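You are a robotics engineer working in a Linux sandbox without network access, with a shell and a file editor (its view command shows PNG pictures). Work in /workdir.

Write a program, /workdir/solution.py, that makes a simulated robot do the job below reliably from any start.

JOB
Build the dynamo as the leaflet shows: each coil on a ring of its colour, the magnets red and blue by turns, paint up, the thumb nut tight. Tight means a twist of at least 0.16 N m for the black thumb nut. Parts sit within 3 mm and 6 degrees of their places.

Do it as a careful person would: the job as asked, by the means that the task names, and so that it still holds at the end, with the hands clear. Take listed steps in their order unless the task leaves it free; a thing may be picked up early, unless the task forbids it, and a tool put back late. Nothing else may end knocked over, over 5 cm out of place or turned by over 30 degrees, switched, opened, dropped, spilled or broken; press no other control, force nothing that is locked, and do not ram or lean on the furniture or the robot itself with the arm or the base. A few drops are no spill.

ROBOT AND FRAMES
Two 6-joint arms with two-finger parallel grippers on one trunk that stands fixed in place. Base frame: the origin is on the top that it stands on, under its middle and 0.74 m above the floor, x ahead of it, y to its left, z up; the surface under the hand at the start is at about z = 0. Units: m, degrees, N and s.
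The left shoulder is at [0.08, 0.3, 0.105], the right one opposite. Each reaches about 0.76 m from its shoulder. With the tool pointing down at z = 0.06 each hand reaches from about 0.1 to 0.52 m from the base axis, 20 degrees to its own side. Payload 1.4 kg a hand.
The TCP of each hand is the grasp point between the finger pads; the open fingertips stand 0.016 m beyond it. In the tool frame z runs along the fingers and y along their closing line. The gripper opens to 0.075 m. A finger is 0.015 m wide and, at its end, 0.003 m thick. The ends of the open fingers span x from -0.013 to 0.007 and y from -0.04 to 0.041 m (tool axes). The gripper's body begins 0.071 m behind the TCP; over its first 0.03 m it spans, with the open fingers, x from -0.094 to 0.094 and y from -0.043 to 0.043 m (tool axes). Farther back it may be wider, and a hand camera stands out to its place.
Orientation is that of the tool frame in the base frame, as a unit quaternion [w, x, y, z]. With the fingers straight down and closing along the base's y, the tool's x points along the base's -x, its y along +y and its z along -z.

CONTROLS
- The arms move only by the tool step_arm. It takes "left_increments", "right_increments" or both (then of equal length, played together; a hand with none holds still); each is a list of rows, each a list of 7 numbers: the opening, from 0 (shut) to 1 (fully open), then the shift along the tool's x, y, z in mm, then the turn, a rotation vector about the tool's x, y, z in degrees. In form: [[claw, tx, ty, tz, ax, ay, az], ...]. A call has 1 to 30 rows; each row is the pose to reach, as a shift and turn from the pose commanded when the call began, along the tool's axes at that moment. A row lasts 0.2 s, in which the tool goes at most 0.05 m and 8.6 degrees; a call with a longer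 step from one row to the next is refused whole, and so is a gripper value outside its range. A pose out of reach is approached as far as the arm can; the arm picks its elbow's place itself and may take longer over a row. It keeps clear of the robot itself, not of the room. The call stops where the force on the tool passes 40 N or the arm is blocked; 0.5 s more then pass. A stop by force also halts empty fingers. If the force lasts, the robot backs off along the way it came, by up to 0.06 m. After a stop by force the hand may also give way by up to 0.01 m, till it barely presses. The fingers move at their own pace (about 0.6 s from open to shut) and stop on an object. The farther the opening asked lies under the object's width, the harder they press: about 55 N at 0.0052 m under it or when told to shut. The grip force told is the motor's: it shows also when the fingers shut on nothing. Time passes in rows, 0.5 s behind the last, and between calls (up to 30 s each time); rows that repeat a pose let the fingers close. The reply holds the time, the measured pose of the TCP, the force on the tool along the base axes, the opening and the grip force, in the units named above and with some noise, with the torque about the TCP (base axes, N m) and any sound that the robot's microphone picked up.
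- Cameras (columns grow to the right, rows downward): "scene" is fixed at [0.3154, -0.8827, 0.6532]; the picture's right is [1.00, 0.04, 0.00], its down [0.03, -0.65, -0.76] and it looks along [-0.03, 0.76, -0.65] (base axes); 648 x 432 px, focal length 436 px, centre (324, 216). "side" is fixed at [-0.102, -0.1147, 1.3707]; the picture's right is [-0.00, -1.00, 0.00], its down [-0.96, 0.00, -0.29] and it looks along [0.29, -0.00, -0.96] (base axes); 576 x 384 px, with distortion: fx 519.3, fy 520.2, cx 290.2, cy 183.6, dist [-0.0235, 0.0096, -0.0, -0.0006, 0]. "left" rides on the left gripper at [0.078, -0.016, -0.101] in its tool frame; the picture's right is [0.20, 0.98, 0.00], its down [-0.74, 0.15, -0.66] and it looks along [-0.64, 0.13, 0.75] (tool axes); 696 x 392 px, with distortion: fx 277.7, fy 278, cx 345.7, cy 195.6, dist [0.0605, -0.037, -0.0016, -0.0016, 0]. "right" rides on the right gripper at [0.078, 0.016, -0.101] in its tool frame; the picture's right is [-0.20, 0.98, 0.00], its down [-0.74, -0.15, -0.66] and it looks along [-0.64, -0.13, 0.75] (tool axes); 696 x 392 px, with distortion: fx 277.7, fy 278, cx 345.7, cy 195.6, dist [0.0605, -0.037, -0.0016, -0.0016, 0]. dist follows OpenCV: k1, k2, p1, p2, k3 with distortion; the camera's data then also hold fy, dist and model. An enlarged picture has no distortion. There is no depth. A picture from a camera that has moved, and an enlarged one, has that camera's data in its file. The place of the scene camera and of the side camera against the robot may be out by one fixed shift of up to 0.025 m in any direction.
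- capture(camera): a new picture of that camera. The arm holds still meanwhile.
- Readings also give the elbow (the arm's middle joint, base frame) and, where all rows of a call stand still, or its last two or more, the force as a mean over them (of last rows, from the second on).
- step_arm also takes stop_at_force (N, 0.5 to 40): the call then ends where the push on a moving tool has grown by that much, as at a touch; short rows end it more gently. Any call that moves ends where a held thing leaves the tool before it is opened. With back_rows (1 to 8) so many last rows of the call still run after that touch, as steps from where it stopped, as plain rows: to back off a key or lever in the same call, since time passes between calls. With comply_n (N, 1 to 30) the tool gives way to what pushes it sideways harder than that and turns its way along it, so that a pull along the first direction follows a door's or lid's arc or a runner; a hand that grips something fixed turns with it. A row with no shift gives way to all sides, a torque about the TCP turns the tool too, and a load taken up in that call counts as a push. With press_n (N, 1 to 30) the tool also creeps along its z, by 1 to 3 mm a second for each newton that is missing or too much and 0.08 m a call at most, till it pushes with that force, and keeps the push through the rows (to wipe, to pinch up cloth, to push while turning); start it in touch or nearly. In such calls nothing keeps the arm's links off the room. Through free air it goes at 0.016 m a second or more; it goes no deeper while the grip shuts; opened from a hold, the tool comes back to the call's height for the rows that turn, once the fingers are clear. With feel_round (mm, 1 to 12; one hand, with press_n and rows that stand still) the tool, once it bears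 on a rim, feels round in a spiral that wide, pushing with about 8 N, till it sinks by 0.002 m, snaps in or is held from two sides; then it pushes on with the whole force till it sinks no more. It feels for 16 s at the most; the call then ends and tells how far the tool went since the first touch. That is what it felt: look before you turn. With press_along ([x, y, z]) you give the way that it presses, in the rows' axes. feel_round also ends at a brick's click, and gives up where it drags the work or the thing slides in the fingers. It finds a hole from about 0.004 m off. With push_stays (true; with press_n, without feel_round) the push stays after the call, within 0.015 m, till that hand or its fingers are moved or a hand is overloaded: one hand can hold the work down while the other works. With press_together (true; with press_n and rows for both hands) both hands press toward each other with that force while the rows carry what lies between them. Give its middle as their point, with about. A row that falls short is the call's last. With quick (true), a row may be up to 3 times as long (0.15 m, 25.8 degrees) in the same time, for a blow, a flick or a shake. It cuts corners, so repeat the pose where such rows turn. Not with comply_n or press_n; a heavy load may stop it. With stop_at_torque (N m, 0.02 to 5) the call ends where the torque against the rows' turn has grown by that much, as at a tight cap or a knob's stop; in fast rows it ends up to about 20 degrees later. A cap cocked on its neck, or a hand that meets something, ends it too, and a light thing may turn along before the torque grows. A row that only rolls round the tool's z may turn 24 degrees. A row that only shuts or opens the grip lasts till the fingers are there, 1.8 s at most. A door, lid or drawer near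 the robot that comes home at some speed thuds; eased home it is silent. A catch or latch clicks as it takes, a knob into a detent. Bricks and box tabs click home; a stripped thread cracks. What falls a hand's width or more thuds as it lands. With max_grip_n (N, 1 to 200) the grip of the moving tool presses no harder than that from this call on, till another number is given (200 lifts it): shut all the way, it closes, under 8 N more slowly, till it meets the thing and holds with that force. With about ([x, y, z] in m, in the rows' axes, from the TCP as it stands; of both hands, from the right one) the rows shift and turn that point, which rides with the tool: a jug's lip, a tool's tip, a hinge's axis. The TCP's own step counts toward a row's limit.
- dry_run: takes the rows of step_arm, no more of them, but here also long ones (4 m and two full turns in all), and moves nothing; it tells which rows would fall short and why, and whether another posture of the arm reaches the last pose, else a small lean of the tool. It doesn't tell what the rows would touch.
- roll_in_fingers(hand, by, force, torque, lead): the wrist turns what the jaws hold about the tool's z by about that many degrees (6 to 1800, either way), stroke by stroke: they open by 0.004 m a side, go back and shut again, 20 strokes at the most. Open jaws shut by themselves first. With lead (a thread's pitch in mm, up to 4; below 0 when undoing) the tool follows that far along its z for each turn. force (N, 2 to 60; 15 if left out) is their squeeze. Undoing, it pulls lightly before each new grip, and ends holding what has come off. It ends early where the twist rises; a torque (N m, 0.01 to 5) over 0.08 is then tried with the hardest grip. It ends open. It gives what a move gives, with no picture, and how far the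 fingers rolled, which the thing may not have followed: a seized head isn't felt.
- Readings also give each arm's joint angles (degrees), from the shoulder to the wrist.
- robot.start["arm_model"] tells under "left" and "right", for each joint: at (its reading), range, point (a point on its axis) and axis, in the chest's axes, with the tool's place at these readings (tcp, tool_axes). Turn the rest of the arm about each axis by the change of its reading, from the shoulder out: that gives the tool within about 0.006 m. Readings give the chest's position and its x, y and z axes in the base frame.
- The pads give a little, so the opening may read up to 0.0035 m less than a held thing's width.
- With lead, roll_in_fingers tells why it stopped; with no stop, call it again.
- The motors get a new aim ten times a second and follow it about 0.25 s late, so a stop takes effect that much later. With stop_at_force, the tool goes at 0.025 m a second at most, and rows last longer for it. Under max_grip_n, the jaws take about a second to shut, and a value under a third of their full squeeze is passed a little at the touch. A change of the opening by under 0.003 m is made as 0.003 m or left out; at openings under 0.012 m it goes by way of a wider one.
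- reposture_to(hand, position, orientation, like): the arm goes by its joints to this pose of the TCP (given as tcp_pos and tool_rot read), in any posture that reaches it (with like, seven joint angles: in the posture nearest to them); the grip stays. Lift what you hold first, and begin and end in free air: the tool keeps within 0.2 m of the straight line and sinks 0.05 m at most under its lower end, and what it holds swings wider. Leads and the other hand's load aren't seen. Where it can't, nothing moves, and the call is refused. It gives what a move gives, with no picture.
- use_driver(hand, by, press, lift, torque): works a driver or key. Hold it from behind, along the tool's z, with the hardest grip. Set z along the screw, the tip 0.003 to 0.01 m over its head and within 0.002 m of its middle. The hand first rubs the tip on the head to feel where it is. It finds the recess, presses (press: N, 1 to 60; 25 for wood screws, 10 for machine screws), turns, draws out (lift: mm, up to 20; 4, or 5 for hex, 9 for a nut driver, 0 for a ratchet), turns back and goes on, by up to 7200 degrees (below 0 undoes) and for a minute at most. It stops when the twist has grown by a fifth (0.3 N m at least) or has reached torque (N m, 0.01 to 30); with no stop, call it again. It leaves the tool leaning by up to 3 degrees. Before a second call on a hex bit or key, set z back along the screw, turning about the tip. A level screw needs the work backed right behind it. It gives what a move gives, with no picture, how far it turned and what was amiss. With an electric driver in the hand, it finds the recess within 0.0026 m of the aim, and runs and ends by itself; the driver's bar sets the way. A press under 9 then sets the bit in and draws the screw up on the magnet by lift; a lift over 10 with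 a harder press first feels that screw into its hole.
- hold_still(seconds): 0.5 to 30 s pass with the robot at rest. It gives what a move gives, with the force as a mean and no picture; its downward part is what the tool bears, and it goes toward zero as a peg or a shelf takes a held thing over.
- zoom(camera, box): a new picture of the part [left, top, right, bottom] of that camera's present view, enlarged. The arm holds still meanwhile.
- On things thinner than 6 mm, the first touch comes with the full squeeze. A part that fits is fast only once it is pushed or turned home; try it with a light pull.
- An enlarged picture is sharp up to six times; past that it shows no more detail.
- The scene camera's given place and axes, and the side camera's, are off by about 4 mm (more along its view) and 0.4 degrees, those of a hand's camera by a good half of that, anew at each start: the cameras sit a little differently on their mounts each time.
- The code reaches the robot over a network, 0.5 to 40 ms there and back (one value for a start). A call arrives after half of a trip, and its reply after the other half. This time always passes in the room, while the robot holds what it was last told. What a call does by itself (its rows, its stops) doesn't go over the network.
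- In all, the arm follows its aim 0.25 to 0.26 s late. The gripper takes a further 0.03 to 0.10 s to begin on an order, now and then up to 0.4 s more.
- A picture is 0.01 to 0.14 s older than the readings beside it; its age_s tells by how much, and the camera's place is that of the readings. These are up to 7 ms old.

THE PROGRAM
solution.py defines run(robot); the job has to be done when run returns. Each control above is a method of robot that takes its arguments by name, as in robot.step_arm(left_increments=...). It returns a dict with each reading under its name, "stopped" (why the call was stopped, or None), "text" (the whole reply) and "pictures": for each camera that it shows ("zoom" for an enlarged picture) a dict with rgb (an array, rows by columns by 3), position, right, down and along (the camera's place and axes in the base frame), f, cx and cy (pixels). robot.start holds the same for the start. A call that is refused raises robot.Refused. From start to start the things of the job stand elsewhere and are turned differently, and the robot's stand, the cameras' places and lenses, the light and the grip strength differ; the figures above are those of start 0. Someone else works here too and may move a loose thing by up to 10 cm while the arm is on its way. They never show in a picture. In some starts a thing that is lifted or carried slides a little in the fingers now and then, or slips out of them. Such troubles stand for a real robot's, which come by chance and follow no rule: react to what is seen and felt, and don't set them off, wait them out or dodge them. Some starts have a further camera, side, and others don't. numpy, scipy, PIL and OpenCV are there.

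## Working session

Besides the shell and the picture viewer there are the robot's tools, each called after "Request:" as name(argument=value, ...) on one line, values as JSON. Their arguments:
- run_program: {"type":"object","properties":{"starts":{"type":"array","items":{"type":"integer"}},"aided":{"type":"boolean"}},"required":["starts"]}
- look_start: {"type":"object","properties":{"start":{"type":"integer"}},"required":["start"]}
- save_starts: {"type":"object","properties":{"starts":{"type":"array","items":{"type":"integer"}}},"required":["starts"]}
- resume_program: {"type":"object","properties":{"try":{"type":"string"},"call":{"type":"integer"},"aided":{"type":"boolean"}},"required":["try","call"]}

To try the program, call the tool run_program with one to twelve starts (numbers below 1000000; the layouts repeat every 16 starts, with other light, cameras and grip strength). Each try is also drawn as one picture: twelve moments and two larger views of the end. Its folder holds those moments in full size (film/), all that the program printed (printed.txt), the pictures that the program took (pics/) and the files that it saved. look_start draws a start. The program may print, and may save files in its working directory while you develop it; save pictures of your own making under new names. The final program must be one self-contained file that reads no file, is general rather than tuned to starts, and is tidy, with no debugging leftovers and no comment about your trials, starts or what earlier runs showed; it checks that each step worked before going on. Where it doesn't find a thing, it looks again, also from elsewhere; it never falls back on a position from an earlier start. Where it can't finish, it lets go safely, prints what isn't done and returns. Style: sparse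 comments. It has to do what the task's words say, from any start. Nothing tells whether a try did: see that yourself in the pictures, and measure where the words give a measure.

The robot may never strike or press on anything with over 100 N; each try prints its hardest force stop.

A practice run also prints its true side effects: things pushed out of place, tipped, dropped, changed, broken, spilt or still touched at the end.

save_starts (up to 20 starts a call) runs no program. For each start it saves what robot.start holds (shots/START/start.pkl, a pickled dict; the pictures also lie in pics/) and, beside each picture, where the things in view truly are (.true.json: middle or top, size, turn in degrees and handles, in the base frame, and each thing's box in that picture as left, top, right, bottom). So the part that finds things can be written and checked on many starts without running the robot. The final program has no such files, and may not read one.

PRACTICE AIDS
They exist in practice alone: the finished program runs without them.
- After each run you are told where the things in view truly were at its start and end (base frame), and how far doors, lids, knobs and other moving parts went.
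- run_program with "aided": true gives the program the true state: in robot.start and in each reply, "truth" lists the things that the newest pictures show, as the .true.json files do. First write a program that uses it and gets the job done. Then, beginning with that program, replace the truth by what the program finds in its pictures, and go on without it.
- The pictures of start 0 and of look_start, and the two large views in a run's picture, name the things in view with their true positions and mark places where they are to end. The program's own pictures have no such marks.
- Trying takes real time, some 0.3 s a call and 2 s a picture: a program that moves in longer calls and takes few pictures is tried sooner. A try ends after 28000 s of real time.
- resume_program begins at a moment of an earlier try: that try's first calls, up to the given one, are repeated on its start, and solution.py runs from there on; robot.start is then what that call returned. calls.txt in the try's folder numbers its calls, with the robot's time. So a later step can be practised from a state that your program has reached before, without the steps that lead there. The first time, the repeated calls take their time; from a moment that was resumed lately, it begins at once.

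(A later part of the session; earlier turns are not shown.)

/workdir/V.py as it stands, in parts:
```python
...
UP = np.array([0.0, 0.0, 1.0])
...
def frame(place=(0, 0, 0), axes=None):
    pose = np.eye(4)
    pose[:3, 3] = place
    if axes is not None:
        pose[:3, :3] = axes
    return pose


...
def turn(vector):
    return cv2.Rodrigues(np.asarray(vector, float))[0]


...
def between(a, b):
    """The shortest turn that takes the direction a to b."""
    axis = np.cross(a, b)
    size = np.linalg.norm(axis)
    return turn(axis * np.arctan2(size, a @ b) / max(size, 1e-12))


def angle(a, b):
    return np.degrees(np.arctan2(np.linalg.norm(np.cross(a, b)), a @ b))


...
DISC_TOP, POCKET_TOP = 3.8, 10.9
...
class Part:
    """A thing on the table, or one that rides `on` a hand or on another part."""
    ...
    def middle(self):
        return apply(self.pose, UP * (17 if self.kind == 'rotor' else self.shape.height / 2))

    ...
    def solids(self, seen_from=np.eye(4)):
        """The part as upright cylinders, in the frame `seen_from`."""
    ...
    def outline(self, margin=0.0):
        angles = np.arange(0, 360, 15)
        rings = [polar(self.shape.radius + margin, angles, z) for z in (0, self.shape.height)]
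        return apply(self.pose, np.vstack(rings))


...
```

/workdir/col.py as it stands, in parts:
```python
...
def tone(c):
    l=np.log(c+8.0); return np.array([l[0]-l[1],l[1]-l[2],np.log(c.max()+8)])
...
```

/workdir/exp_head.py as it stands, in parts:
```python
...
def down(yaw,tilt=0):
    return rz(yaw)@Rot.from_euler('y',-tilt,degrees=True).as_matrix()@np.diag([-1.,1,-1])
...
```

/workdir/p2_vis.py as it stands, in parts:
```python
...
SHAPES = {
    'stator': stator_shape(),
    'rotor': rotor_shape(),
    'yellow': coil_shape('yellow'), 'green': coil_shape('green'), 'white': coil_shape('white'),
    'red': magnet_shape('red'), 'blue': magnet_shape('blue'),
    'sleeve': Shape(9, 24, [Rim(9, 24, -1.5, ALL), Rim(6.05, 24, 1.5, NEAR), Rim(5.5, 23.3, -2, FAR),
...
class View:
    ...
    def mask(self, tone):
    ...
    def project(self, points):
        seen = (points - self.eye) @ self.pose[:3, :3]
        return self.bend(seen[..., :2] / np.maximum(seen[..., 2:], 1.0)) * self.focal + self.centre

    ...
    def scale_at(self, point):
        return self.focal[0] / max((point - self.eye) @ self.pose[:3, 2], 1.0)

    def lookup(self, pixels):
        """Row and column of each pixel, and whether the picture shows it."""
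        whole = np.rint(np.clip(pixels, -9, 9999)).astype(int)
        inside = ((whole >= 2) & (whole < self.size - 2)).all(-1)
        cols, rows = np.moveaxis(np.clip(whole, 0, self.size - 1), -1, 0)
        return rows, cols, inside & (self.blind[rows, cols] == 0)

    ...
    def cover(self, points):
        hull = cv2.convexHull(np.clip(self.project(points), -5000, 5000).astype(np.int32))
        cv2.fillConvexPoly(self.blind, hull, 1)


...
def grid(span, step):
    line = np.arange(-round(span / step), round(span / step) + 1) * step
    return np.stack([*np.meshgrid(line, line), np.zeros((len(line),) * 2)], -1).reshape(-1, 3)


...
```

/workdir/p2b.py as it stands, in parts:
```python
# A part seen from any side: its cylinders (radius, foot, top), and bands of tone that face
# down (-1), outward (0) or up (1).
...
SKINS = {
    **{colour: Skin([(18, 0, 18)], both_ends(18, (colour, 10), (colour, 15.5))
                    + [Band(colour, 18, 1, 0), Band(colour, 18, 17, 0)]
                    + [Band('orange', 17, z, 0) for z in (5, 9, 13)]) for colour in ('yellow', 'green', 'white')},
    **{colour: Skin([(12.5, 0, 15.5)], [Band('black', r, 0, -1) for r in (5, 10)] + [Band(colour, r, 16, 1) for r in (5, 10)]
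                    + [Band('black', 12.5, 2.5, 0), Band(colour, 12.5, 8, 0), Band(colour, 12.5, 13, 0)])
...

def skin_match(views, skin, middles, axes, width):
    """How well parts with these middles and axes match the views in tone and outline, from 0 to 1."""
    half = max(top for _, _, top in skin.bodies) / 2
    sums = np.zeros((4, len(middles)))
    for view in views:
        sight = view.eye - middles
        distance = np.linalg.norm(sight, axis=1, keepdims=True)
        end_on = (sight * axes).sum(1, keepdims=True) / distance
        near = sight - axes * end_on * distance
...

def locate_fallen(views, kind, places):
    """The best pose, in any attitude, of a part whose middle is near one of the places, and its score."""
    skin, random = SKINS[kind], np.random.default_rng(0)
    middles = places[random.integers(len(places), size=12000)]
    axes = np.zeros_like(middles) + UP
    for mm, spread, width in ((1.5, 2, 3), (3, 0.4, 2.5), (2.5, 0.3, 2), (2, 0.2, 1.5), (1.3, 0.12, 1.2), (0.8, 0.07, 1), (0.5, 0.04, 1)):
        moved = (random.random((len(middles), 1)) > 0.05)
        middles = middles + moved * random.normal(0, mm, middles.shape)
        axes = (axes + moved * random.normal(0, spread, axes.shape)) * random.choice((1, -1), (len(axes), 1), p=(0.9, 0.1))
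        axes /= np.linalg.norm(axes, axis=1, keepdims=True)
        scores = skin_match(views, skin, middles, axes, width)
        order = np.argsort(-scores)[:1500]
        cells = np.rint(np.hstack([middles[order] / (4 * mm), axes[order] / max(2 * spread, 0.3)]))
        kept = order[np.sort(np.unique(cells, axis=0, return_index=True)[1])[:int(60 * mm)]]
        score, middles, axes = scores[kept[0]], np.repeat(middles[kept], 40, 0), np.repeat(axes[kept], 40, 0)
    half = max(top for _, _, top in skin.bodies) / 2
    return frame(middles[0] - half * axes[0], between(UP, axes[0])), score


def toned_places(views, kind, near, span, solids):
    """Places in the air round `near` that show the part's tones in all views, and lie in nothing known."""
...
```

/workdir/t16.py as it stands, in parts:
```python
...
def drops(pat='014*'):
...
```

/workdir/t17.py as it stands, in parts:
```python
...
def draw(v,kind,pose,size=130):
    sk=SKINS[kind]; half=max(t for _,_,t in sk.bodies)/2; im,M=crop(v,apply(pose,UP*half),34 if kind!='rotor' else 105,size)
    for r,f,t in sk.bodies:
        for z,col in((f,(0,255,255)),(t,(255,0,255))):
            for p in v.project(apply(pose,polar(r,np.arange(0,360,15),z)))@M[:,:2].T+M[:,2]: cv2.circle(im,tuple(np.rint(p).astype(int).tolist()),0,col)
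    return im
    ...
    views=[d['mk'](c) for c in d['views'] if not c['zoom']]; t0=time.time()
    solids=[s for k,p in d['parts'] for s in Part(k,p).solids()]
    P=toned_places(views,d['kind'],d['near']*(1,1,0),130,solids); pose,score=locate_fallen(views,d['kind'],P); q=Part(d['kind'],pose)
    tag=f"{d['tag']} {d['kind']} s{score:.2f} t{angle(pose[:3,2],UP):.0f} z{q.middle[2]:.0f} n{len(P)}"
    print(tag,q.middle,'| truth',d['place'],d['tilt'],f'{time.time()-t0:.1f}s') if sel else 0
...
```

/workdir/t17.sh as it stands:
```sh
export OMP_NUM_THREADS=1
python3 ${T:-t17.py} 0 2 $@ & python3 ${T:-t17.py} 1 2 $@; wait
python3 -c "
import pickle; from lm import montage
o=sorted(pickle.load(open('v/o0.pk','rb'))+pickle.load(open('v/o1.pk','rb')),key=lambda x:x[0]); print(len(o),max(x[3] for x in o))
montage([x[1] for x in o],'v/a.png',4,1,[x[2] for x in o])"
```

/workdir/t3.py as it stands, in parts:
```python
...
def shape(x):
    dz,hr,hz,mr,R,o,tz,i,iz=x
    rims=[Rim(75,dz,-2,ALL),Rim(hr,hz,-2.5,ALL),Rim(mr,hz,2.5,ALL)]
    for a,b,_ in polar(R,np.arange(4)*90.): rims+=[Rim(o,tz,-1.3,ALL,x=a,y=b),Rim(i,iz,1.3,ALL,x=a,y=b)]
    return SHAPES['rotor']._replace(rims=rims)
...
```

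```bash
cd /workdir && cat p7_job.py dev.py x_drop.py build.py
```

```text
# Where a part belongs on another, the height at which it starts to go in, and how far above its
# place the fingers have to let it go.
Seat = namedtuple('Seat', 'on place entry short', defaults=(0.0,))
ROTOR_FOOT, NUT_FOOT = 36.0, 64.0
PITCH, SNUG, TIGHT = 1.5, 0.08, 0.25
GRIP_FORCE, PUSH_FORCE = 30.0, 14.0
HOVER, AIM = 5.0, 0.7


class Job(Looker):
    nut_tight = False

    def pick(self, arm, part, lean, near_roll):
        hold = HOLDS[part.kind]
        rise = max(solid.top for solid in part.solids()) - part.place[2] - hold.bite + 12
        arm.opening = hold.width + 13
        for _ in range(4):
            _, grasp = self.best_grasp(arm, part.place, part, lean, near_roll=near_roll)
            if grasp is None:
                raise Trouble(f'there is no way to take the {part.kind}')
            self.travel(arm, raised(grasp, rise))
            arm.find_fingertips()
            before = part.place
            self.close_look(arm, part)
            if apart(before, part.place) < 7:
                break
        self.close_on(arm, part, frame(part.place - before) @ grasp, rise)
        self.look_in_hand(arm)

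    def close_on(self, arm, part, grasp, rise):
        arm.follow([arm.within_reach(raised(grasp, rise - 6)), raised(grasp, 2)], 15.0, stop_at_force=22)
        if arm.stopped and arm.tool[2, 3] > grasp[2, 3] + 4:
            raise Trouble(f'the fingers met something beside the {part.kind}')
        arm.settle(grasp)
        arm.grip(0.0, GRIP_FORCE)
        if not -4.5 < arm.width - HOLDS[part.kind].width < 1.5:
            raise Trouble(f'the fingers missed the {part.kind}')
        arm.take(part)

    def let_go(self, arm):
        part = arm.load
        arm.load = None
        part.put(part.pose)
        arm.grip(HOLDS[part.kind].width + 10)
        arm.follow([arm.within_reach(raised(arm.tool, 32))], 20.0)

    def plan(self, part, seat):
        """The arm and the lean with which the part can be both taken and mounted, and the hand's pose at the seat."""
        options = []
        for lean in HOLDS[part.kind].leans:
            for arm in self.arms:
                if part.kind == 'nut' and arm is not self.builder and apart(arm.base, seat.on.place) > 395:
                    continue
                there, place = self.best_grasp(arm, apply(seat.on.pose, seat.place), part, lean,
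                                               seat.entry - seat.place[2] + HOVER + 1)
                if place is not None:
                    here, _ = self.best_grasp(arm, part.place, part, lean)
                    options.append((here + there + lean / 4, arm, lean, place))
            options.sort(key=lambda option: option[0])
            if options and options[0][0] < 3 + lean / 4:
                break
        return options[0][1:] if options and options[0][0] < 14 else None

    def free_place(self, arm, part, lean, rolls=ROLLS):
        """A spot where the arm nearer to the stator takes the part with ease, and this hand's pose there."""
        options = []
        for spot in self.bench.free_spots(part, [self.builder, self.builder, arm]):
            cost, down = self.best_grasp(arm, spot, part, lean, rolls=rolls)
            cost += self.best_grasp(self.builder, spot, part, 0)[0] + len(options) / 10
            if cost < np.inf:
                options.append((cost, spot, down))
            if cost < 2:
                break
        return min(options, key=lambda option: option[0])[1:] if options else None

    def set_down(self, arm, spot, down):
        """Lowers the held part to the table, upright or not, and lets go."""
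        part = arm.load
        if angle(down[:3, :3] @ part.local[:3, 2], UP) < 12:
            down = carrying(part, down, frame(spot))
        change = frame(axes=down[:3, :3]) @ inverse(arm.tool)
        lowest = np.append(apply(change, part.middle)[:2], apply(change, part.outline())[:, 2].min())
        down = frame(spot - lowest, down[:3, :3])
        self.travel(arm, raised(down, 14))
        arm.follow([raised(down, -3)], 5.0, stop_at_force=PUSH_FORCE)
        arm.check_hold()
        self.let_go(arm)
        if angle(part.pose[:3, 2], UP) < 12:
            part.put(level(part.pose, 0))
        else:
            self.bench.lose(part)

    def hand_over(self, part):
        options = []
        for lean in (0, 10, -12, 20, -22, 30, -32, 38):
            options += [(self.best_grasp(arm, part.place, part, lean)[0] + abs(lean) / 5, arm, lean)
                        for arm in self.arms]
            cost, arm, lean = min(options, key=lambda option: option[0])
            if cost < 5:
                break
        place = self.free_place(arm, part, lean) if cost < np.inf else None
        if place is None:
            self.bench.lose(part)
            raise Trouble(f'the {part.kind} is out of reach')
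        self.pick(arm, part, lean, arm.stance(place[1])[3])
        self.set_down(arm, *place)

    def turn_over(self, part):
        """Takes a fallen part from where it lies and puts it on the table, upright or nearer to that."""
        place_for = lru_cache(None)(lambda arm, lean: self.free_place(arm, part, lean, SIDEWAYS))
        for _, arm, grasp, lean in self.turnovers(part):
            if place_for(arm, lean) and self.clear_of_robot(arm, grasp):
                break
        else:
            raise Trouble(f'there is no way to take the fallen {part.kind}')
        arm.opening = HOLDS[part.kind].width + 16
        self.travel(arm, raised(grasp, 38))
        self.close_on(arm, part, grasp, 38)
        self.bench.parts.append(part)
        self.set_down(arm, *place_for(arm, lean))

    def fetch(self, kind, seat):
        """Takes a part of this kind into a hand that can mount it; gives the arm and its pose at the seat."""
        if kind in self.bench.missing():
            self.search(kind)
        if not self.bench.loose(kind):
            raise GiveUp(f'the {kind} was not found')
        part = min(self.bench.loose(kind), key=lambda part: apart(part.place, self.stator.place))
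        plan = self.plan(part, seat)
        if plan is None:
            self.hand_over(part)
            plan = self.plan(part, seat)
        if plan is None:
            raise Trouble(f'there is no way to mount the {kind}')
        arm, lean, tool = plan
        if kind == 'rotor':
            self.rehearse(arm, seat, tool)
        self.pick(arm, part, lean, arm.stance(tool)[3])
        return arm, tool

    def rehearse(self, arm, seat, tool):
        """Sights the seat with the empty hand, from where the part will be lined up."""
        tool = arm.within_reach(raised(tool, seat.entry - seat.place[2] + HOVER))
        arm.opening = FULL_WIDTH
        self.travel(arm, tool)
        for _ in range(2):
            arm.creep(tool)
            self.sight(arm, seat.on)

    def line_up(self, arm, seat):
        """Centres the held part just over its seat; gives the seat's pose as the hand sees it."""
        part = arm.load
        height = seat.entry - seat.place[2] + HOVER
        for count in range(8):
            target = self.seat_pose(arm, part.kind, seat)
            miss = (inverse(target) @ part.pose)[:3, 3] - UP * height
            tilt = angle(target[:3, 2], part.pose[:3, 2])
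            if count and np.hypot(*miss[:2]) < AIM + 0.07 * count and tilt < 1.2 and abs(miss[2]) < 3:
                break
            goal = target @ frame(UP * height + (miss * 0.15 if count else 0))
            arm.creep(carrying(part, arm.tool, goal if tilt > 0.8 else frame(goal[:3, 3], part.pose[:3, :3])))
        return target

    def insert(self, arm, seat, tool):
        part = arm.load
        over = raised(seat.on.pose @ frame(seat.place), seat.entry - seat.place[2] + HOVER + 4)
        self.travel(arm, carrying(part, tool, over))
        self.look_in_hand(arm)
        if angle(part.pose[:3, 2], UP) > 10:
            raise Trouble(f'the {part.kind} has tilted in the fingers')
        if not any(self.push_in(arm, seat, self.line_up(arm, seat), attempt > 0) for attempt in range(3)):
            raise Trouble(f'the {part.kind} does not go in')
        if part.kind == 'nut':
            # Back and then forward on the shaft's end, so that the thread catches before the fingers open.
            centre = arm.tool[:3, 3]
            for roll in arm.roll_range(centre)[::-1]:
                arm.twist(centre, roll)

    def push_in(self, arm, seat, target, feel):
        """Lowers the held part into its seat; tells whether it went in."""
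        part = arm.load
        up = target[:3, 2]

        def height():
            return (part.place - target[:3, 3]) @ up

        def over(mm):
            return frame(target[:3, 3] + up * mm - part.place) @ arm.tool

        entry = seat.entry - seat.place[2]
        arm.follow([over(height() - 1.5), over(seat.short - 3)], 5.0, stop_at_force=PUSH_FORCE)
        arm.check_hold()
        if height() > seat.short + 2 and (feel or part.kind == 'rotor'):
            arm.stay(2, press_n=8, feel_round=4, press_along=(arm.tool[:3, :3].T @ -up).tolist())
            arm.follow([raised(arm.tool, seat.short - 3 - height())], 5.0, stop_at_force=PUSH_FORCE)
            arm.check_hold()
        if height() < max(seat.short + 2, entry - 7) and (part.kind != 'rotor' or height() < 3):
            return True
        arm.follow([raised(arm.tool, entry + HOVER + 2 - height())], 10.0)
        arm.check_hold()
        return False

    def tamp(self, arm, kind, seat):
        """Presses on a part that stands too high in its seat, with a fingertip on either side of its axis."""
        sample = Part(kind, seat.on.pose @ frame(seat.place))
        top = max(solid.top for solid in sample.solids()) - sample.place[2]
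        axes = between(arm.tool[:3, 2], -UP) @ arm.tool[:3, :3]

        def pressing(target, height):
            return arm.within_reach(frame(target[:3, 3] + UP * (top + TIP + height), axes))

        arm.opening = HOLDS[kind].straddle
        height = seat.entry - seat.place[2] - top + 6 if kind in ('bearing', 'sleeve') else 14
        self.travel(arm, pressing(sample.pose, height))
        for _ in range(2):
            target = self.seat_pose(arm, kind, seat, True)
            arm.creep(pressing(target, height))
        arm.follow([pressing(target, -3)], 5.0, stop_at_force=PUSH_FORCE)
        arm.follow([pressing(target, height + 4)], 15.0)
        arm.grip(50.0)

    def screw_down(self, arm, seat, height):
        """Runs the nut down in quick, light strokes, then tightens it slowly with a hard grip."""
        lift = UP * (TIP + 6)
        centre = apply(seat.on.pose, seat.place) + lift
        low, high = arm.roll_range(centre)
        arm.opening = 43.0
        self.travel(arm, arm.upright(centre + UP * 20, np.clip(arm.stance(arm.tool)[3], low, high)))
        to_go, snug = (height + 3) / PITCH * 360, False
        while to_go > -500:
            slow = snug or to_go <= 0
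            first = min(high, 20) if slow else high
            arm.twist(np.append(centre[:2], arm.tool[2, 3]), first)
            centre = self.seat_pose(arm, 'nut', seat, True)[:3, 3] + lift
            arm.follow([arm.upright(centre, first)], 10.0, stop_at_force=PUSH_FORCE)
            arm.grip(0.0, 60 if slow else 10)
            if abs(arm.width - 31) > 3.5:
                raise Trouble('the nut is not on the shaft')
            last = max(low, first - 42) if slow else low
            arm.twist(centre, last, 1.5 if slow else 7.5, stop_at_torque=TIGHT if slow else SNUG)
            snug = any(word in (arm.stopped or '') for word in ('torque', 'twist'))
            to_go -= max(first - arm.stance(arm.tool)[3], 20)
            arm.grip(43.0)
            if snug and slow:
                self.nut_tight = True
                break
        arm.follow([arm.within_reach(raised(arm.tool, 32))], 20.0)
        if not self.nut_tight:
            raise Trouble('the nut does not get tight')

    def seated(self, arm, kind, seat):
        """The pose of the part that sits in the seat, or None. One that sticks is pressed home."""
        play = 2 if kind == 'rotor' else 1
        for _ in range(3):
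            pose = self.see_in_seat(arm, kind, seat)
            if pose is None or apart(pose[:3, 3], (0, 0)) > 3.5 * play:
                return None
            if pose[2, 3] < 2 * play and angle(pose[:3, 2], UP) < 3 and (kind != 'nut' or self.nut_tight):
                return seat.on.pose @ frame(seat.place, level(pose)[:3, :3])
            if kind == 'nut':
                self.screw_down(arm, seat, pose[2, 3])
            else:
                self.tamp(arm, kind, seat)
        return None

    def free_hand(self):
        """Lifts the working hand clear, and sets down what it still holds."""
        arm = next(arm for arm in self.arms if not arm.parked)
        arm.stay()
        if arm.load is not None and not arm.holds():
            self.bench.lose(arm.load)
            arm.load = None
        if arm.load is None:
            arm.grip(arm.width + 12)
        arm.follow([arm.within_reach(raised(arm.tool, max(100 - arm.tool[2, 3], 15)))], 20.0)
        if arm.load is not None:
            lean = np.clip(-np.degrees(np.arcsin(arm.load.local[0, 2])), LEANS[0], LEANS[-1])
            place = self.free_place(arm, arm.load, lean) or self.free_place(arm, arm.load, 0)
            if place is None:
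                raise GiveUp(f'there is no free place for the {arm.load.kind}')
            self.set_down(arm, *place)

    def mount(self, kind, seat):
        tried = False
        for attempt in range(6):
            try:
                pose = None
                if attempt:
                    self.free_hand()
                if tried:
                    arm = self.builder
                    self.look_over(arm, seat.on.place, 45 * (attempt % 3 - 1))
                    pose = self.seated(arm, kind, seat)
                if pose is None:
                    arm, tool = self.fetch(kind, seat)
                    tried, part = True, arm.load
                    self.insert(arm, seat, tool)
                    self.let_go(arm)
                    self.bench.lose(part)
                    if kind == 'rotor':
                        self.look_over(arm, seat.on.place)
                    pose = self.seated(arm, kind, seat)
                if pose is not None:
                    return self.bench.add(kind, pose, seat.on)
            except Trouble as trouble:
                print(f'Trying again: {trouble}.')
        raise GiveUp(f'the {kind} could not be mounted')

    def build(self):
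        self.survey()
        for kind in self.bench.missing():
            if kind in self.bench.missing():
                self.search(kind)
        for peg, colour in zip(*linear_sum_assignment(-np.tile(self.ring_votes, 2))):
            self.mount(COILS[colour % 3], Seat(self.stator, PEGS[peg] + UP * PLATE_TOP, PEG_TOP))
        self.mount('sleeve', Seat(self.stator, UP * PLATE_TOP, SHAFT_TOP))
        self.mount('bearing', Seat(self.stator, UP * ROTOR_FOOT, SHAFT_TOP))
        rotor = self.mount('rotor', Seat(self.stator, UP * ROTOR_FOOT, SHAFT_TOP))
        self.mount('bearing', Seat(rotor, UP * 19, SHAFT_TOP - ROTOR_FOOT, 5.0))
        # Opposite pockets in turn, to keep the rotor in balance.
        for index in (0, 2, 1, 3):
            self.mount(MAGNETS[index % 2], Seat(rotor, POCKETS[index] + UP * DISC_TOP, POCKET_TOP))
        self.mount('nut', Seat(rotor, UP * (NUT_FOOT - ROTOR_FOOT), SHAFT_TOP - ROTOR_FOOT, 7.6))

    def clear_hands(self):
        for _ in range(3):
            try:
                if any(arm.load is not None for arm in self.arms):
                    self.free_hand()
                for arm in self.arms:
                    self.park(arm)
                return
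            except (Trouble, GiveUp) as trouble:
                print(f'While clearing the hands: {trouble}.')


def run(robot):
    job = Job(robot)
    try:
        job.build()
        print('The dynamo is built.')
    except (GiveUp, Trouble) as reason:
        print(f'Not finished: {reason}.')
    job.clear_hands()
# ---- development logger (not part of the final program)
import pickle as _pk, time as _tm, traceback as _tb
_LOG, _REC, _N = [], [], [0]
np.set_printoptions(precision=2, suppress=True, linewidth=200)
def say(*a):
    _LOG.append(f'[{_N[0]}] ' + ' '.join(str(np.round(x, 2)) if isinstance(x, (float, np.floating, np.ndarray)) else str(x) for x in a))
class _Rec:
    def __init__(s, robot):
        s._r = robot; s.start = robot.start; s.Refused = robot.Refused
    def __getattr__(s, name):
        f = getattr(s._r, name)
        def call(**kw):
            t = _tm.time()
            try: r = f(**kw)
            except s._r.Refused as e:
                say('REFUSED', name, e); _REC.append((name, kw, str(e))); raise
            _N[0] += 1
            _REC.append((name, kw, {k: ({c: {**p, 'rgb': cv2.imencode('.webp', np.asarray(p['rgb']), [cv2.IMWRITE_WEBP_QUALITY, 101])[1]} for c, p in v.items()} if k == 'pictures' else v) for k, v in r.items()}))
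            if name not in ('capture', 'zoom', 'dry_run'):
                h = kw.get('hand') or ('left' if 'left_increments' in kw else 'right'); rows = kw.get(h + '_increments') or [[0] * 7]
                say('   ', name[:4], h[0], len(rows), np.array(rows[-1]), {k: (np.round(v, 2).tolist()) for k, v in kw.items() if 'incre' not in k and k != 'hand'} or '', '->', np.array(r[h + '_tcp_pos']) * 1000, 'F', np.array(r[h + '_ft_force']), 'w', r[h + '_grip_width'] * 1000, *(('T', np.array(r[h + '_wrist_torque'])) if 'stop_at_torque' in kw or kw.get('max_grip_n') in (10, 60) else ()), 't', r['clock'], r['stopped'] or '',
                    ' | '.join(l for l in r['text'].split('\n') if l != r['stopped'] and not l.startswith(("left_", "right_", "chest", "clock", "left joints", "right joints"))))
            return r
        return call
_run = run
_print = print
def print(*a): say('PRINT', *a); _P.append(' '.join(map(str, a)).replace('Trying again: the ', '')[:28])
_P = []
def run(robot):
    try: _run(robot if getattr(robot, 'replay', 0) is True else _Rec(robot))
    except Exception as e: _print("CRASH", repr(e)); say(_tb.format_exc())
    finally:
        _print('|'.join(_P))
        if getattr(robot, 'replay', 0) is not True:
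            open('log.txt', 'w').write('\n'.join(_LOG) + '\n'); _pk.dump((robot.start, _REC), open('rec.pkl', 'wb'))
def _d(p): return f'{np.round(p[:3,3],2)} tilt {np.round(np.degrees(turn_of(between(UP,p[:3,2])))[:2],2)} yaw {bearing_of(p[:3,0]):.1f}'
def _n(x):
    if isinstance(x, Arm): return x.name
    if isinstance(x, Part): return f'{x.kind}@{np.round(x.place, 1)}'
    if isinstance(x, Seat): return f'seat({x.on.kind},{np.round(x.place)})'
    if isinstance(x, np.ndarray) and x.shape == (4, 4): return _d(x)
    if isinstance(x, Fit): return f'fit({_d(x.pose)} q {x.quality:.2f}/{x.support:.2f} n {x.count})'
    if isinstance(x, (tuple, list)): return '(' + ', '.join(_n(y) for y in x[:6]) + ')'
    if isinstance(x, (float, np.floating)): return f'{x:.2f}'
    if isinstance(x, View): return 'view'
    return str(x)
_FITS = []
def _best(n0): return [_n(max(_FITS[n0:], key=lambda x: (x[0], len(x[2].rims), x[3].quality + x[3].support))[3])] if len(_FITS) > n0 else []
def _watch(cls, name, before=False, extra=None):
    f = getattr(cls, name, None)
    if f is None: return
    def g(self, *a, **k):
        if before: say('>>', name, *map(_n, a))
        n0 = len(_FITS)
        try: r = f(self, *a, **k)
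        except (Trouble, GiveUp) as e:
            if not hasattr(e, 'said'): say('!!', name, type(e).__name__, e, *(_best(n0) if not before else ()))
            e.said = 1; raise
        if not before or r is not None or extra: say('<<', name, *([] if before else map(_n, a)), *(('=', _n(r)) if r is not None else ()), *(_best(n0) if not before else ()), *(extra(self, *a) if extra else ()))
        return r
    setattr(cls, name, g)
_fit = fit
def fit(view, shape, pose, reaches, slack=(8.0, 5.0), solids=()):
    r = _fit(view, shape, pose, reaches, slack, solids)
    _FITS.append((_N[0], view if _KEEP else None, shape, r, pose, solids, view.blind.copy() if _KEEP else None)); return r
_KEEP = False
for _x in 'mount pick hand_over push_in screw_down tighten free_hand rescue search set_down inspect tamp hunt right_up'.split(): _watch(Job, _x, True)
_watch(Job, 'survey', True, lambda s: ['\n  '.join(_n(p) + f' {p.doubt:.1f}' for p in s.bench.parts), 'missing', s.bench.missing(), s.bench.front[::8], [np.degrees(a.offsets) for a in s.arms], s.stator.place, [a.tips_found for a in s.arms]])
_sight = Job.sight
def _sight2(s, a, w, *r):
    n0 = len(_FITS)
    try: p = _sight(s, a, w, *r)
    except Trouble as e: say('!! sight', e, *_best(n0)); e.said = 1; raise
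    f = max([x[3] for x in _FITS[n0:] if x[2] is w.shape], key=lambda f: f.quality)
    say('<< sight', w.kind, _d(p), f'q {f.quality:.2f} n {f.count} moved', np.linalg.norm((f.pose - p)[:3, 3]), *(['held', _d(inverse(p) @ a.load.pose)[:-9]] if a.load else [])); return p
Job.sight = _sight2
_watch(Job, 'close_look'); _watch(Job, 'see_in_seat'); _watch(Job, 'plan')
_watch(Job, 'look_in_hand', False, lambda s, a, *r: ['local', a.load.local[:3, 3], np.degrees(a.load.local[:2, 2])] if a.load else [])
# dev: topple and drop parts, take pictures
_SETS = []
def _truth(J):
    t = next(r.get('truth') for n, k, r in reversed(_REC) if not isinstance(r, str) and r.get('truth'))
    return t['things'] if isinstance(t, dict) else t
_NAMES = {'yellow': 'yellow coil', 'green': 'green coil', 'white': 'white coil', 'sleeve': 'brass shaft sleeve', 'bearing': 'rotor bearing', 'rotor': 'magnet rotor', 'red': 'red rotor magnet', 'blue': 'blue rotor magnet', 'nut': 'black thumb nut'}
def _where(J, kind, near):
    c = [t for t in _truth(J) if t['name'] == _NAMES[kind] and all(apart(np.array(t['centre']) * 1000 + J.shift, p.place) > 16 for p in J.bench.parts if p.kind == kind)]
    if not c: return None, None
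    t = min(c, key=lambda t: apart(np.array(t['centre']) * 1000 + J.shift, near))
    return np.array(t['centre']) * 1000 + J.shift, t['tilt']
def _shots(J, kind, near, guess=None):
    arm = J.nearer_arm(near); views = []
    for roll in (0, 60, -60):
        J.look_over(arm, near, roll)
        for zoom in (0, 1):
            if zoom:
                place, tilt = _where(J, kind, near)
                if place is None: continue
            v = arm.look(polar(SHAPES[kind].radius + 40, np.arange(0, 360, 45)) + place if zoom else None)
            views.append(dict(call=_N[0], zoom=zoom, pose=v.pose, focal=v.focal, centre=v.centre, lens=v.lens, wood=v.wood, blind=np.packbits(v.blind)))
    place, tilt = _where(J, kind, near)
    say('SHOTS', kind, near, place, tilt)
    _SETS.append(dict(kind=kind, near=near, place=place, tilt=tilt, guess=guess, views=views, shift=J.shift, truth=_truth(J), parts=[(p.kind, p.pose) for p in J.bench.parts + [J.stator]], front=J.bench.front))
    _pk.dump(_SETS, open('drops.pkl', 'wb'))
    return place, tilt
def _note(J, kind, place):
    if place is not None:
        p = Part(kind, frame((*place[:2], max(place[2] - 8, 0)))); p.on = J.origin; J.bench.parts.append(p)
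def _build(J):
    J.survey()
    S = [t for t in _truth(J) if 'stator' in t['name']][0]
    J.shift = (J.stator.place - np.array(S['centre']) * 1000) * (1, 1, 0)
    J.origin = Part('stator', np.eye(4))
    rng = np.random.default_rng(int(J.stator.place[1] * 1000) % 9973)
    pairs = list(zip(*linear_sum_assignment(-np.tile(J.ring_votes, 2))))
    for peg, colour in pairs[:rng.integers(1, 4)]:
        J.mount(COILS[colour % 3], Seat(J.stator, PEGS[peg] + UP * PLATE_TOP, PEG_TOP))
    def choose(kinds):
        c = J.bench.loose(*kinds)
        return min(c, key=lambda p: min(abs(apart(p.place, a.base) - 290) for a in J.arms)) if c else None
    for kinds, steps in ((MAGNETS, 2), (('nut',), 2), (COILS, 1), (('sleeve',), 1)):
        try:
            part = choose(kinds); kind = part.kind
            arm = J.nearer_arm(part.place)
            for _ in range(2):
                J.look_over(arm, part.place); J.close_look(arm, part)
            J.bench.parts.remove(part)
            pose = part.pose; h = part.shape.height
            for step in range(steps):
                liar = Part(kind, pose @ frame(UP * h, turn([np.pi, 0, 0])))
                rev = globals()['REVERSIBLE']; globals()['REVERSIBLE'] = ()
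                try: J.turn_over(liar)
                finally: globals()['REVERSIBLE'] = rev
                if liar in J.bench.parts: J.bench.parts.remove(liar)
                axis = -liar.pose[:3, 2]
                place, tilt = _shots(J, kind, liar.middle, axis)
                if place is None: break
                axis = axis * (1, 1, 0); axis /= np.linalg.norm(axis)
                pose = frame(place - axis * h / 2, between(UP, axis))
                if not 60 < tilt < 120: break
            _note(J, kind, place)
        except (Trouble, GiveUp) as e:
            print('x', e); J.free_hand()
    for kinds in (COILS, ('bearing',), MAGNETS, COILS, ('rotor',)):
        try:
            part = choose(kinds); kind = part.kind
            arm = min(J.arms, key=lambda a: J.best_grasp(a, part.place, part, 0)[0] + apart(a.base, J.stator.place) / 40)
            J.pick(arm, part, 0, 0)
            spot = J.stator.place + polar(rng.uniform(25, 75) + 40 * (kind == 'rotor'), bearing_of(arm.base - J.stator.place) + rng.uniform(-70, 70))
            z = 100 if kind == 'rotor' or apart(spot, J.stator.place) < 45 else rng.uniform(72, 95)
            J.travel(arm, arm.upright(spot + UP * z, np.clip(arm.stance(arm.tool)[3], -40, 40)))
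            near = part.middle; arm.load = None; J.bench.parts.remove(part)
            arm.grip(arm.width + 14)
            place, tilt = _shots(J, kind, near)
            _note(J, kind, place)
        except (Trouble, GiveUp) as e:
            print('x', e); J.free_hand()
Job.build = _build
_watch(Job, 'turn_over', True)
import sys,glob
parts=[open(f).read().strip('\n') for f in sorted(glob.glob('p[0-9]_*.py'))]
base='\n\n\n'.join(parts)+'\n'
open('V.py','w').write(base)
open('solution.py','w').write(base+''.join('\n\n'+open(f).read() for f in sys.argv[1:]))
```

```bash
cd /workdir && mkdir -p bak/5 && cp p*.py dev.py bak/5/ && python3 - <<'E'
s=open('p2b.py').read()
a=s.index('def locate_fallen'); 
s=s[:a]+'''def toned_places(views, kind, near):
    """Places in the air round `near` that show the part's tones in all views."""
    places = (grid(130, 4) + (*near[:2], 0) + np.arange(6, 76, 4)[:, None, None] * UP).reshape(-1, 3)
    worth, seen = np.ones(len(places)), np.zeros(len(places))
    for view in views:
        own = np.any([view.mask(band.tone) for band in SKINS[kind].bands if band.tone[0] != '-'], 0)
        size = SHAPES[kind].radius * view.scale_at(near)
        inner, outer = (cv2.blur(np.float32(own & (view.blind == 0)), (1 + int(size * share),) * 2) for share in (1.3, 4))
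        rows, cols, shown = view.lookup(view.project(places))
        worth = np.where(shown, np.minimum(worth, (inner - 0.7 * outer)[rows, cols]), worth)
        seen += shown
    return places, worth * (seen > 1)


def locate_fallen(views, kind, near, bodies):
    """The best pose, in any attitude, of a part that has come to rest near a place, and its score.

    A random search that narrows down. `bodies` are the known things, which it may lie on but not in.
    """
    skin, random = SKINS[kind], np.random.default_rng(0)
    radius, half = SHAPES[kind].radius, max(top for _, _, top in skin.bodies) / 2

    def gap(points):
        level, rise = (np.hypot(points[:, :1] - bodies[:, 0], points[:, 1:2] - bodies[:, 1]) - bodies[:, 2],
                       points[:, 2:] - bodies[:, 4])
        return np.hypot(np.maximum(level, 0), np.maximum(rise, 0)).min(1)

    places, worth = toned_places(views, kind, near)
    worth *= (gap(places) > 3) & ((places[:, 2] < radius + 6) | (gap(places) < radius + 25))
    places = places[np.argsort(-worth)[:np.clip((worth > 0.4 * worth.max()).sum(), 1, 1500)]]
    middles = places[random.integers(len(places), size=12000)]
    axes = np.zeros_like(middles) + UP
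    for mm, spread, width in ((1.5, 2, 3), (3, 0.4, 2.5), (2.5, 0.3, 2), (2, 0.2, 1.5), (1.3, 0.12, 1.2),
                              (0.8, 0.07, 1), (0.5, 0.04, 1)):
        moved = random.random((len(middles), 1)) > 0.05
        middles = middles + moved * random.normal(0, mm, middles.shape)
        axes = (axes + moved * random.normal(0, spread, axes.shape)) * np.sign(random.random(moved.shape) - 0.1)
        steep, room = abs(axes[:, 2]) > 0.7 * np.linalg.norm(axes, axis=1), gap(middles)
        alone = room > np.hypot(radius, half) + 4
        square = alone | (random.random(len(axes)) < 0.2)
        axes[square] *= np.where(steep[square, None], UP, 1 - UP)
        axes /= np.linalg.norm(axes, axis=1, keepdims=True)
        rest = np.where(steep, half, radius)[alone]
        middles[alone, 2] = np.clip(middles[alone, 2], rest - 3, rest + 3)
        scores = skin_match(views, skin, middles, axes, width) * (room > min(radius, half) - 3) * (0.88 + 0.12 * square)
        order = np.argsort(-scores)[:1500]
        cells = np.rint(np.hstack([middles[order] / (4 * mm), axes[order] / max(2 * spread, 0.3)]))
        kept = order[np.sort(np.unique(cells, axis=0, return_index=True)[1])[:int(60 * mm)]]
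        score, middles, axes = scores[kept[0]], np.repeat(middles[kept], 40, 0), np.repeat(axes[kept], 40, 0)
    return frame(middles[0] - half * axes[0], turn([np.pi, 0, 0]) if axes[0, 2] < -0.9999 else between(UP, axes[0])), score
'''
open('p2b.py','w').write(s)
s=open('t17.py').read()
s=s.replace("""    solids=[s for k,p in d['parts'] for s in Part(k,p).solids()]
    P=toned_places(views,d['kind'],d['near']*(1,1,0),130,solids); pose,score=locate_fallen(views,d['kind'],P); q=Part(d['kind'],pose)""",
"""    known=[Part(k,p) for k,p in d['parts']]
    for v in views:
        for k in known:
            if k.shape.radius<30: v.cover(k.outline(1))
    pose,score=locate_fallen(views,d['kind'],d['near']*(1,1,0),np.array([k.solids()[0] for k in known])); q=Part(d['kind'],pose); P=[]""").replace(" n{len(P)}","")
open('t17.py','w').write(s)
E
python3 build.py; time bash t17.sh
```

```text
52 1.3067042827606201
real	0m29.219s
user	0m54.458s
sys	0m0.576s
```

View /workdir/v/a.png

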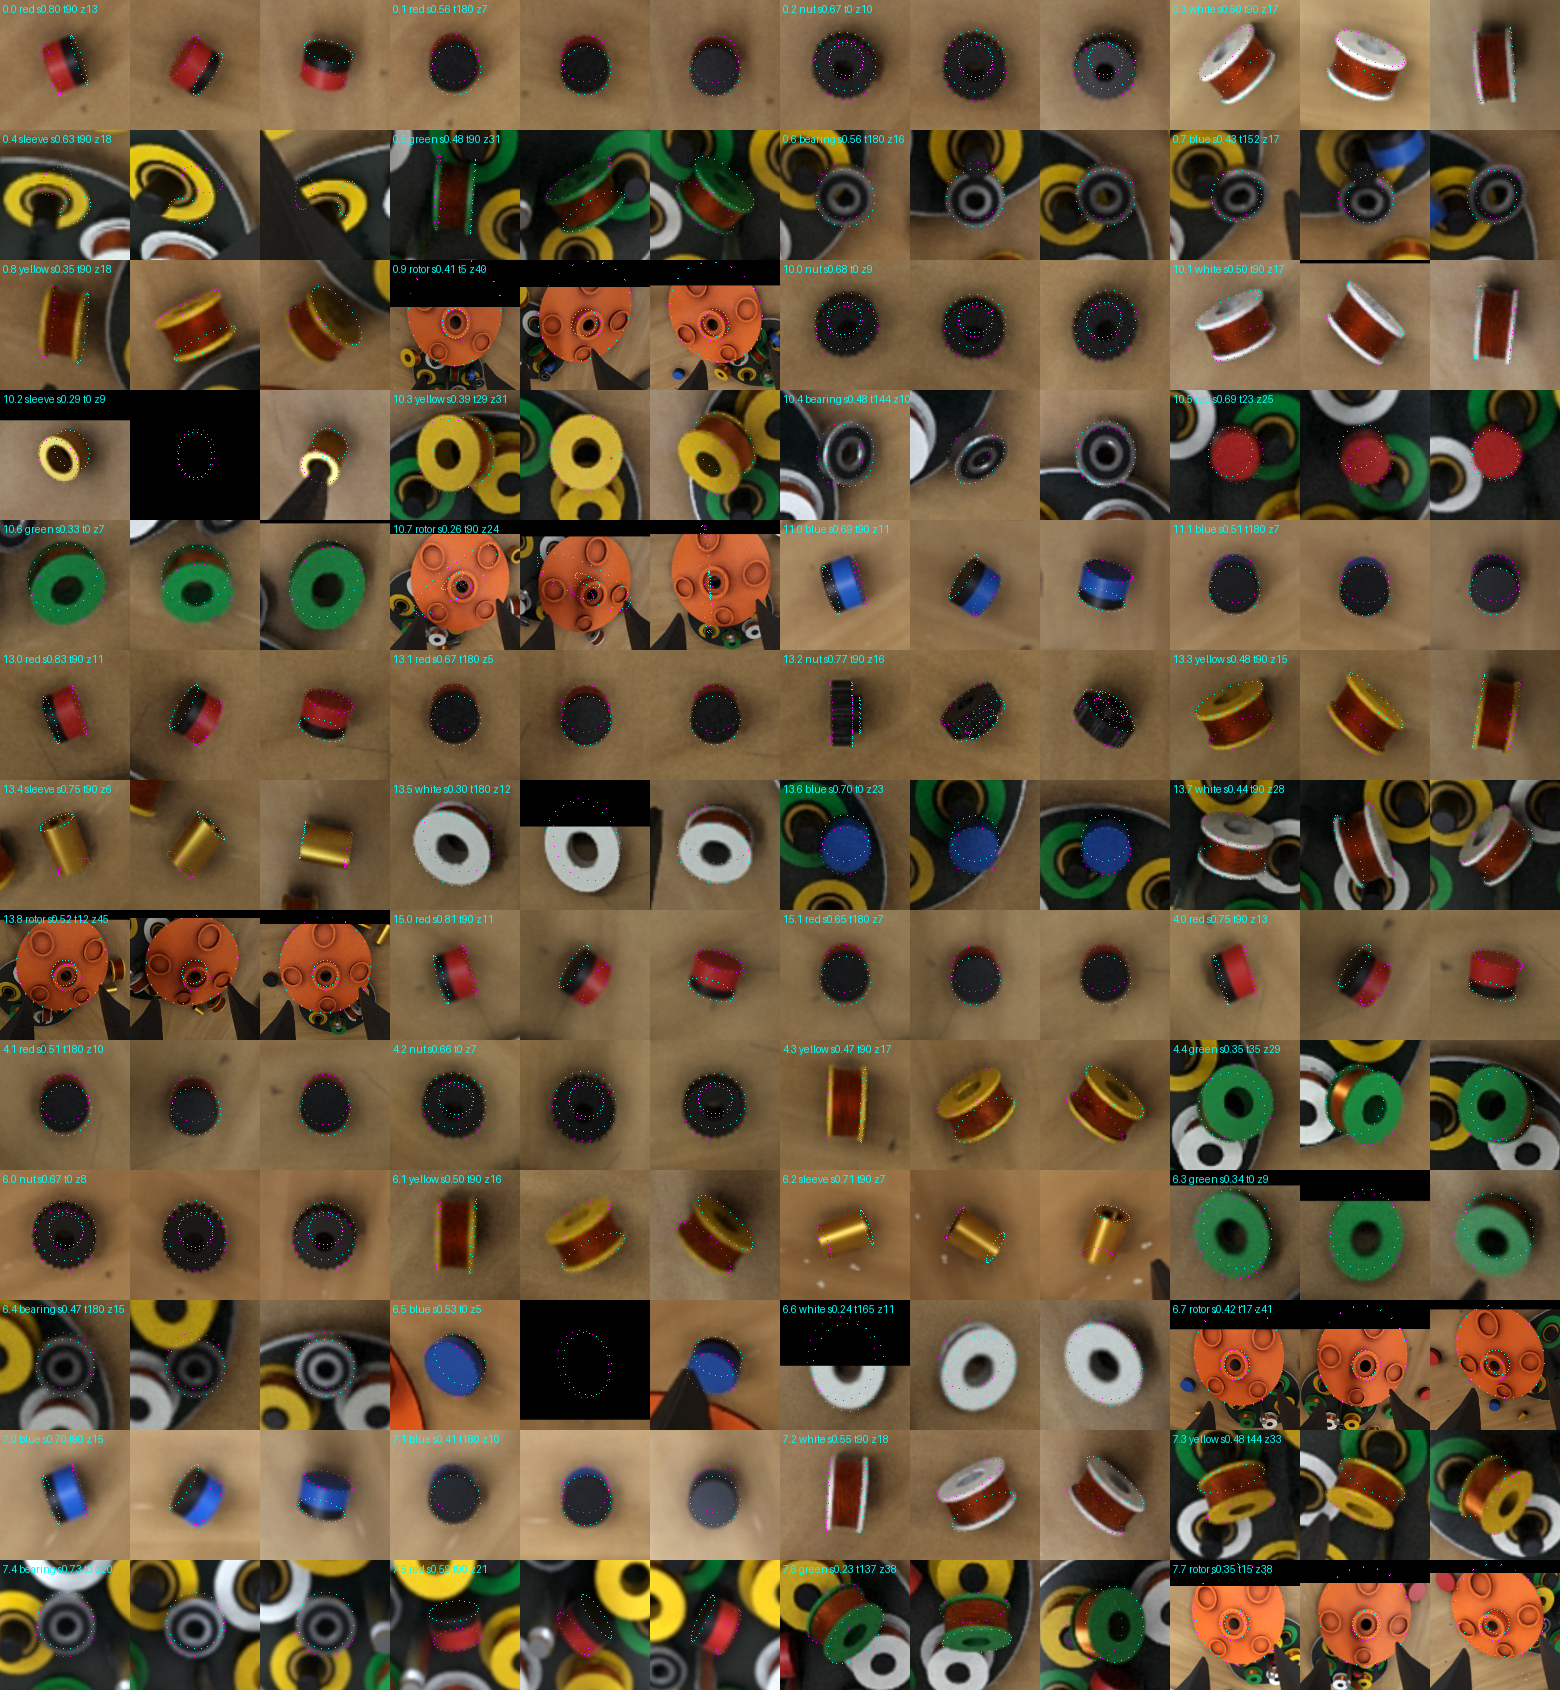

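```bash
cd /workdir && python3 - <<'E'
s=open('p2b.py').read()
s=s.replace("""        own = np.any([view.mask(band.tone) for band in SKINS[kind].bands if band.tone[0] != '-'], 0)
""","""        own = np.any([view.mask(tone) for tone in SKINS[kind].tones], 0)
""")
a=s.index('# A part seen'); b=s.index('def skin_match')
s='''# A part seen from any side: the tones that give it away, its cylinders (radius, foot, top), and
# bands of tone that face down (-1), outward (0) or up (1).
Band = namedtuple('Band', 'tone radius z facing')
Skin = namedtuple('Skin', 'tones bodies bands')


def bands(tone, radii, heights, facing):
    return [Band(tone, radius, z, facing) for radius in radii for z in heights]


def both_ends(tone, radii, height):
    return bands(tone, radii, [0], -1) + bands(tone, radii, [height], 1)


SKINS = {
    **{colour: Skin((colour, 'orange'), [(18, 0, 18)],
                    both_ends(colour, [10, 15.5], 18) + bands(colour, [18], [1, 17], 0)
                    + bands('orange', [17], [5, 9, 13], 0)) for colour in ('yellow', 'green', 'white')},
    **{colour: Skin((colour,), [(12.5, 0, 15.5)],
                    bands('black', [5, 10], [0], -1) + bands('black', [12.5], [2.5], 0)
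                    + bands(colour, [5, 10], [16], 1) + bands(colour, [12.5], [8, 13], 0)) for colour in ('red', 'blue')},
    'sleeve': Skin(('gold',), [(9, 0, 24)], both_ends('gold', [7.5], 24) + bands('gold', [9], [3, 9, 15, 21], 0)),
    'bearing': Skin(('steel', 'dark'), [(15, 0, 9)], both_ends('steel', [7, 13.8], 9) + both_ends('dark', [10, 11], 9)),
    'nut': Skin(('black',), [(15.7, 4, 15), (9, 0, 4)],
                bands('black', [13], [4], -1) + bands('black', [7.5], [0], -1) + bands('black', [8, 13], [15], 1)
                + bands('black', [15], [7, 12], 0)),
    'rotor': Skin(('orange',), [(75, 0, DISC_TOP), (21, DISC_TOP, 26)],
                  bands('orange', [35, 55, 70], [DISC_TOP], 1) + bands('orange', [19], [26], 1)
                  + bands('-orange', [3], [19], 1)),
}


'''+s[b:]
s=s.replace("""        scores = skin_match(views, skin, middles, axes, width) * (room > min(radius, half) - 3) * (0.88 + 0.12 * square)
""","""        possible = (room > min(radius, half) - 3) & (steep | (kind != 'rotor'))
        scores = skin_match(views, skin, middles, axes, width) * possible * (0.88 + 0.12 * square)
""")
open('p2b.py','w').write(s)
E
cat > t18.py <<'E'
# false positives: look for other kinds with the real fallen part known
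import sys,time,pickle; from t16 import *; from lm import montage
from V import *
if 'locate_fallen' not in globals(): exec(open('p2b.py').read())
exec(open('t17.py').read().split('for i,d in')[0].split('out=[]')[1])
part=int(sys.argv[1]); out=[]
rng=np.random.default_rng(part)
for i,d in enumerate(drops()):
    if i%2!=part or d['tag'].split('.')[0] in('0','6','7','13') and int(d['tag'].split('.')[1])>1: continue
    views=[d['mk'](c) for c in d['views'] if not c['zoom']]
    known=[Part(k,p) for k,p in d['parts']]
    def cover(ks):
        for v in views:
            for k in ks:
                if k.shape.radius<30: v.cover(k.outline(2))
    cover(known); B=lambda:np.array([k.solids()[0] for k in known])
    pose,score=locate_fallen(views,d['kind'],d['near']*(1,1,0),B()); known.append(Part(d['kind'],pose)); cover(known[-1:])
    for kind in ['yellow','green','white','sleeve','bearing','red','blue','nut','rotor']:
        if rng.random()<0.35: continue
        pose,score=locate_fallen(views,kind,d['near']*(1,1,0),B())
        if score>0.17: out.append((kind,np.hstack([draw(v,kind,pose) for v in views]),f"{d['tag']} {kind} s{score:.2f} t{angle(pose[:3,2],UP):.0f} z{Part(kind,pose).middle[2]:.0f}",score))
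pickle.dump(out,open(f'v/o{part}.pk','wb'))
E
time T=t18.py bash t17.sh
```

```text
37 0.627097763348973
real	1m35.891s
user	3m6.355s
sys	0m1.208s
```

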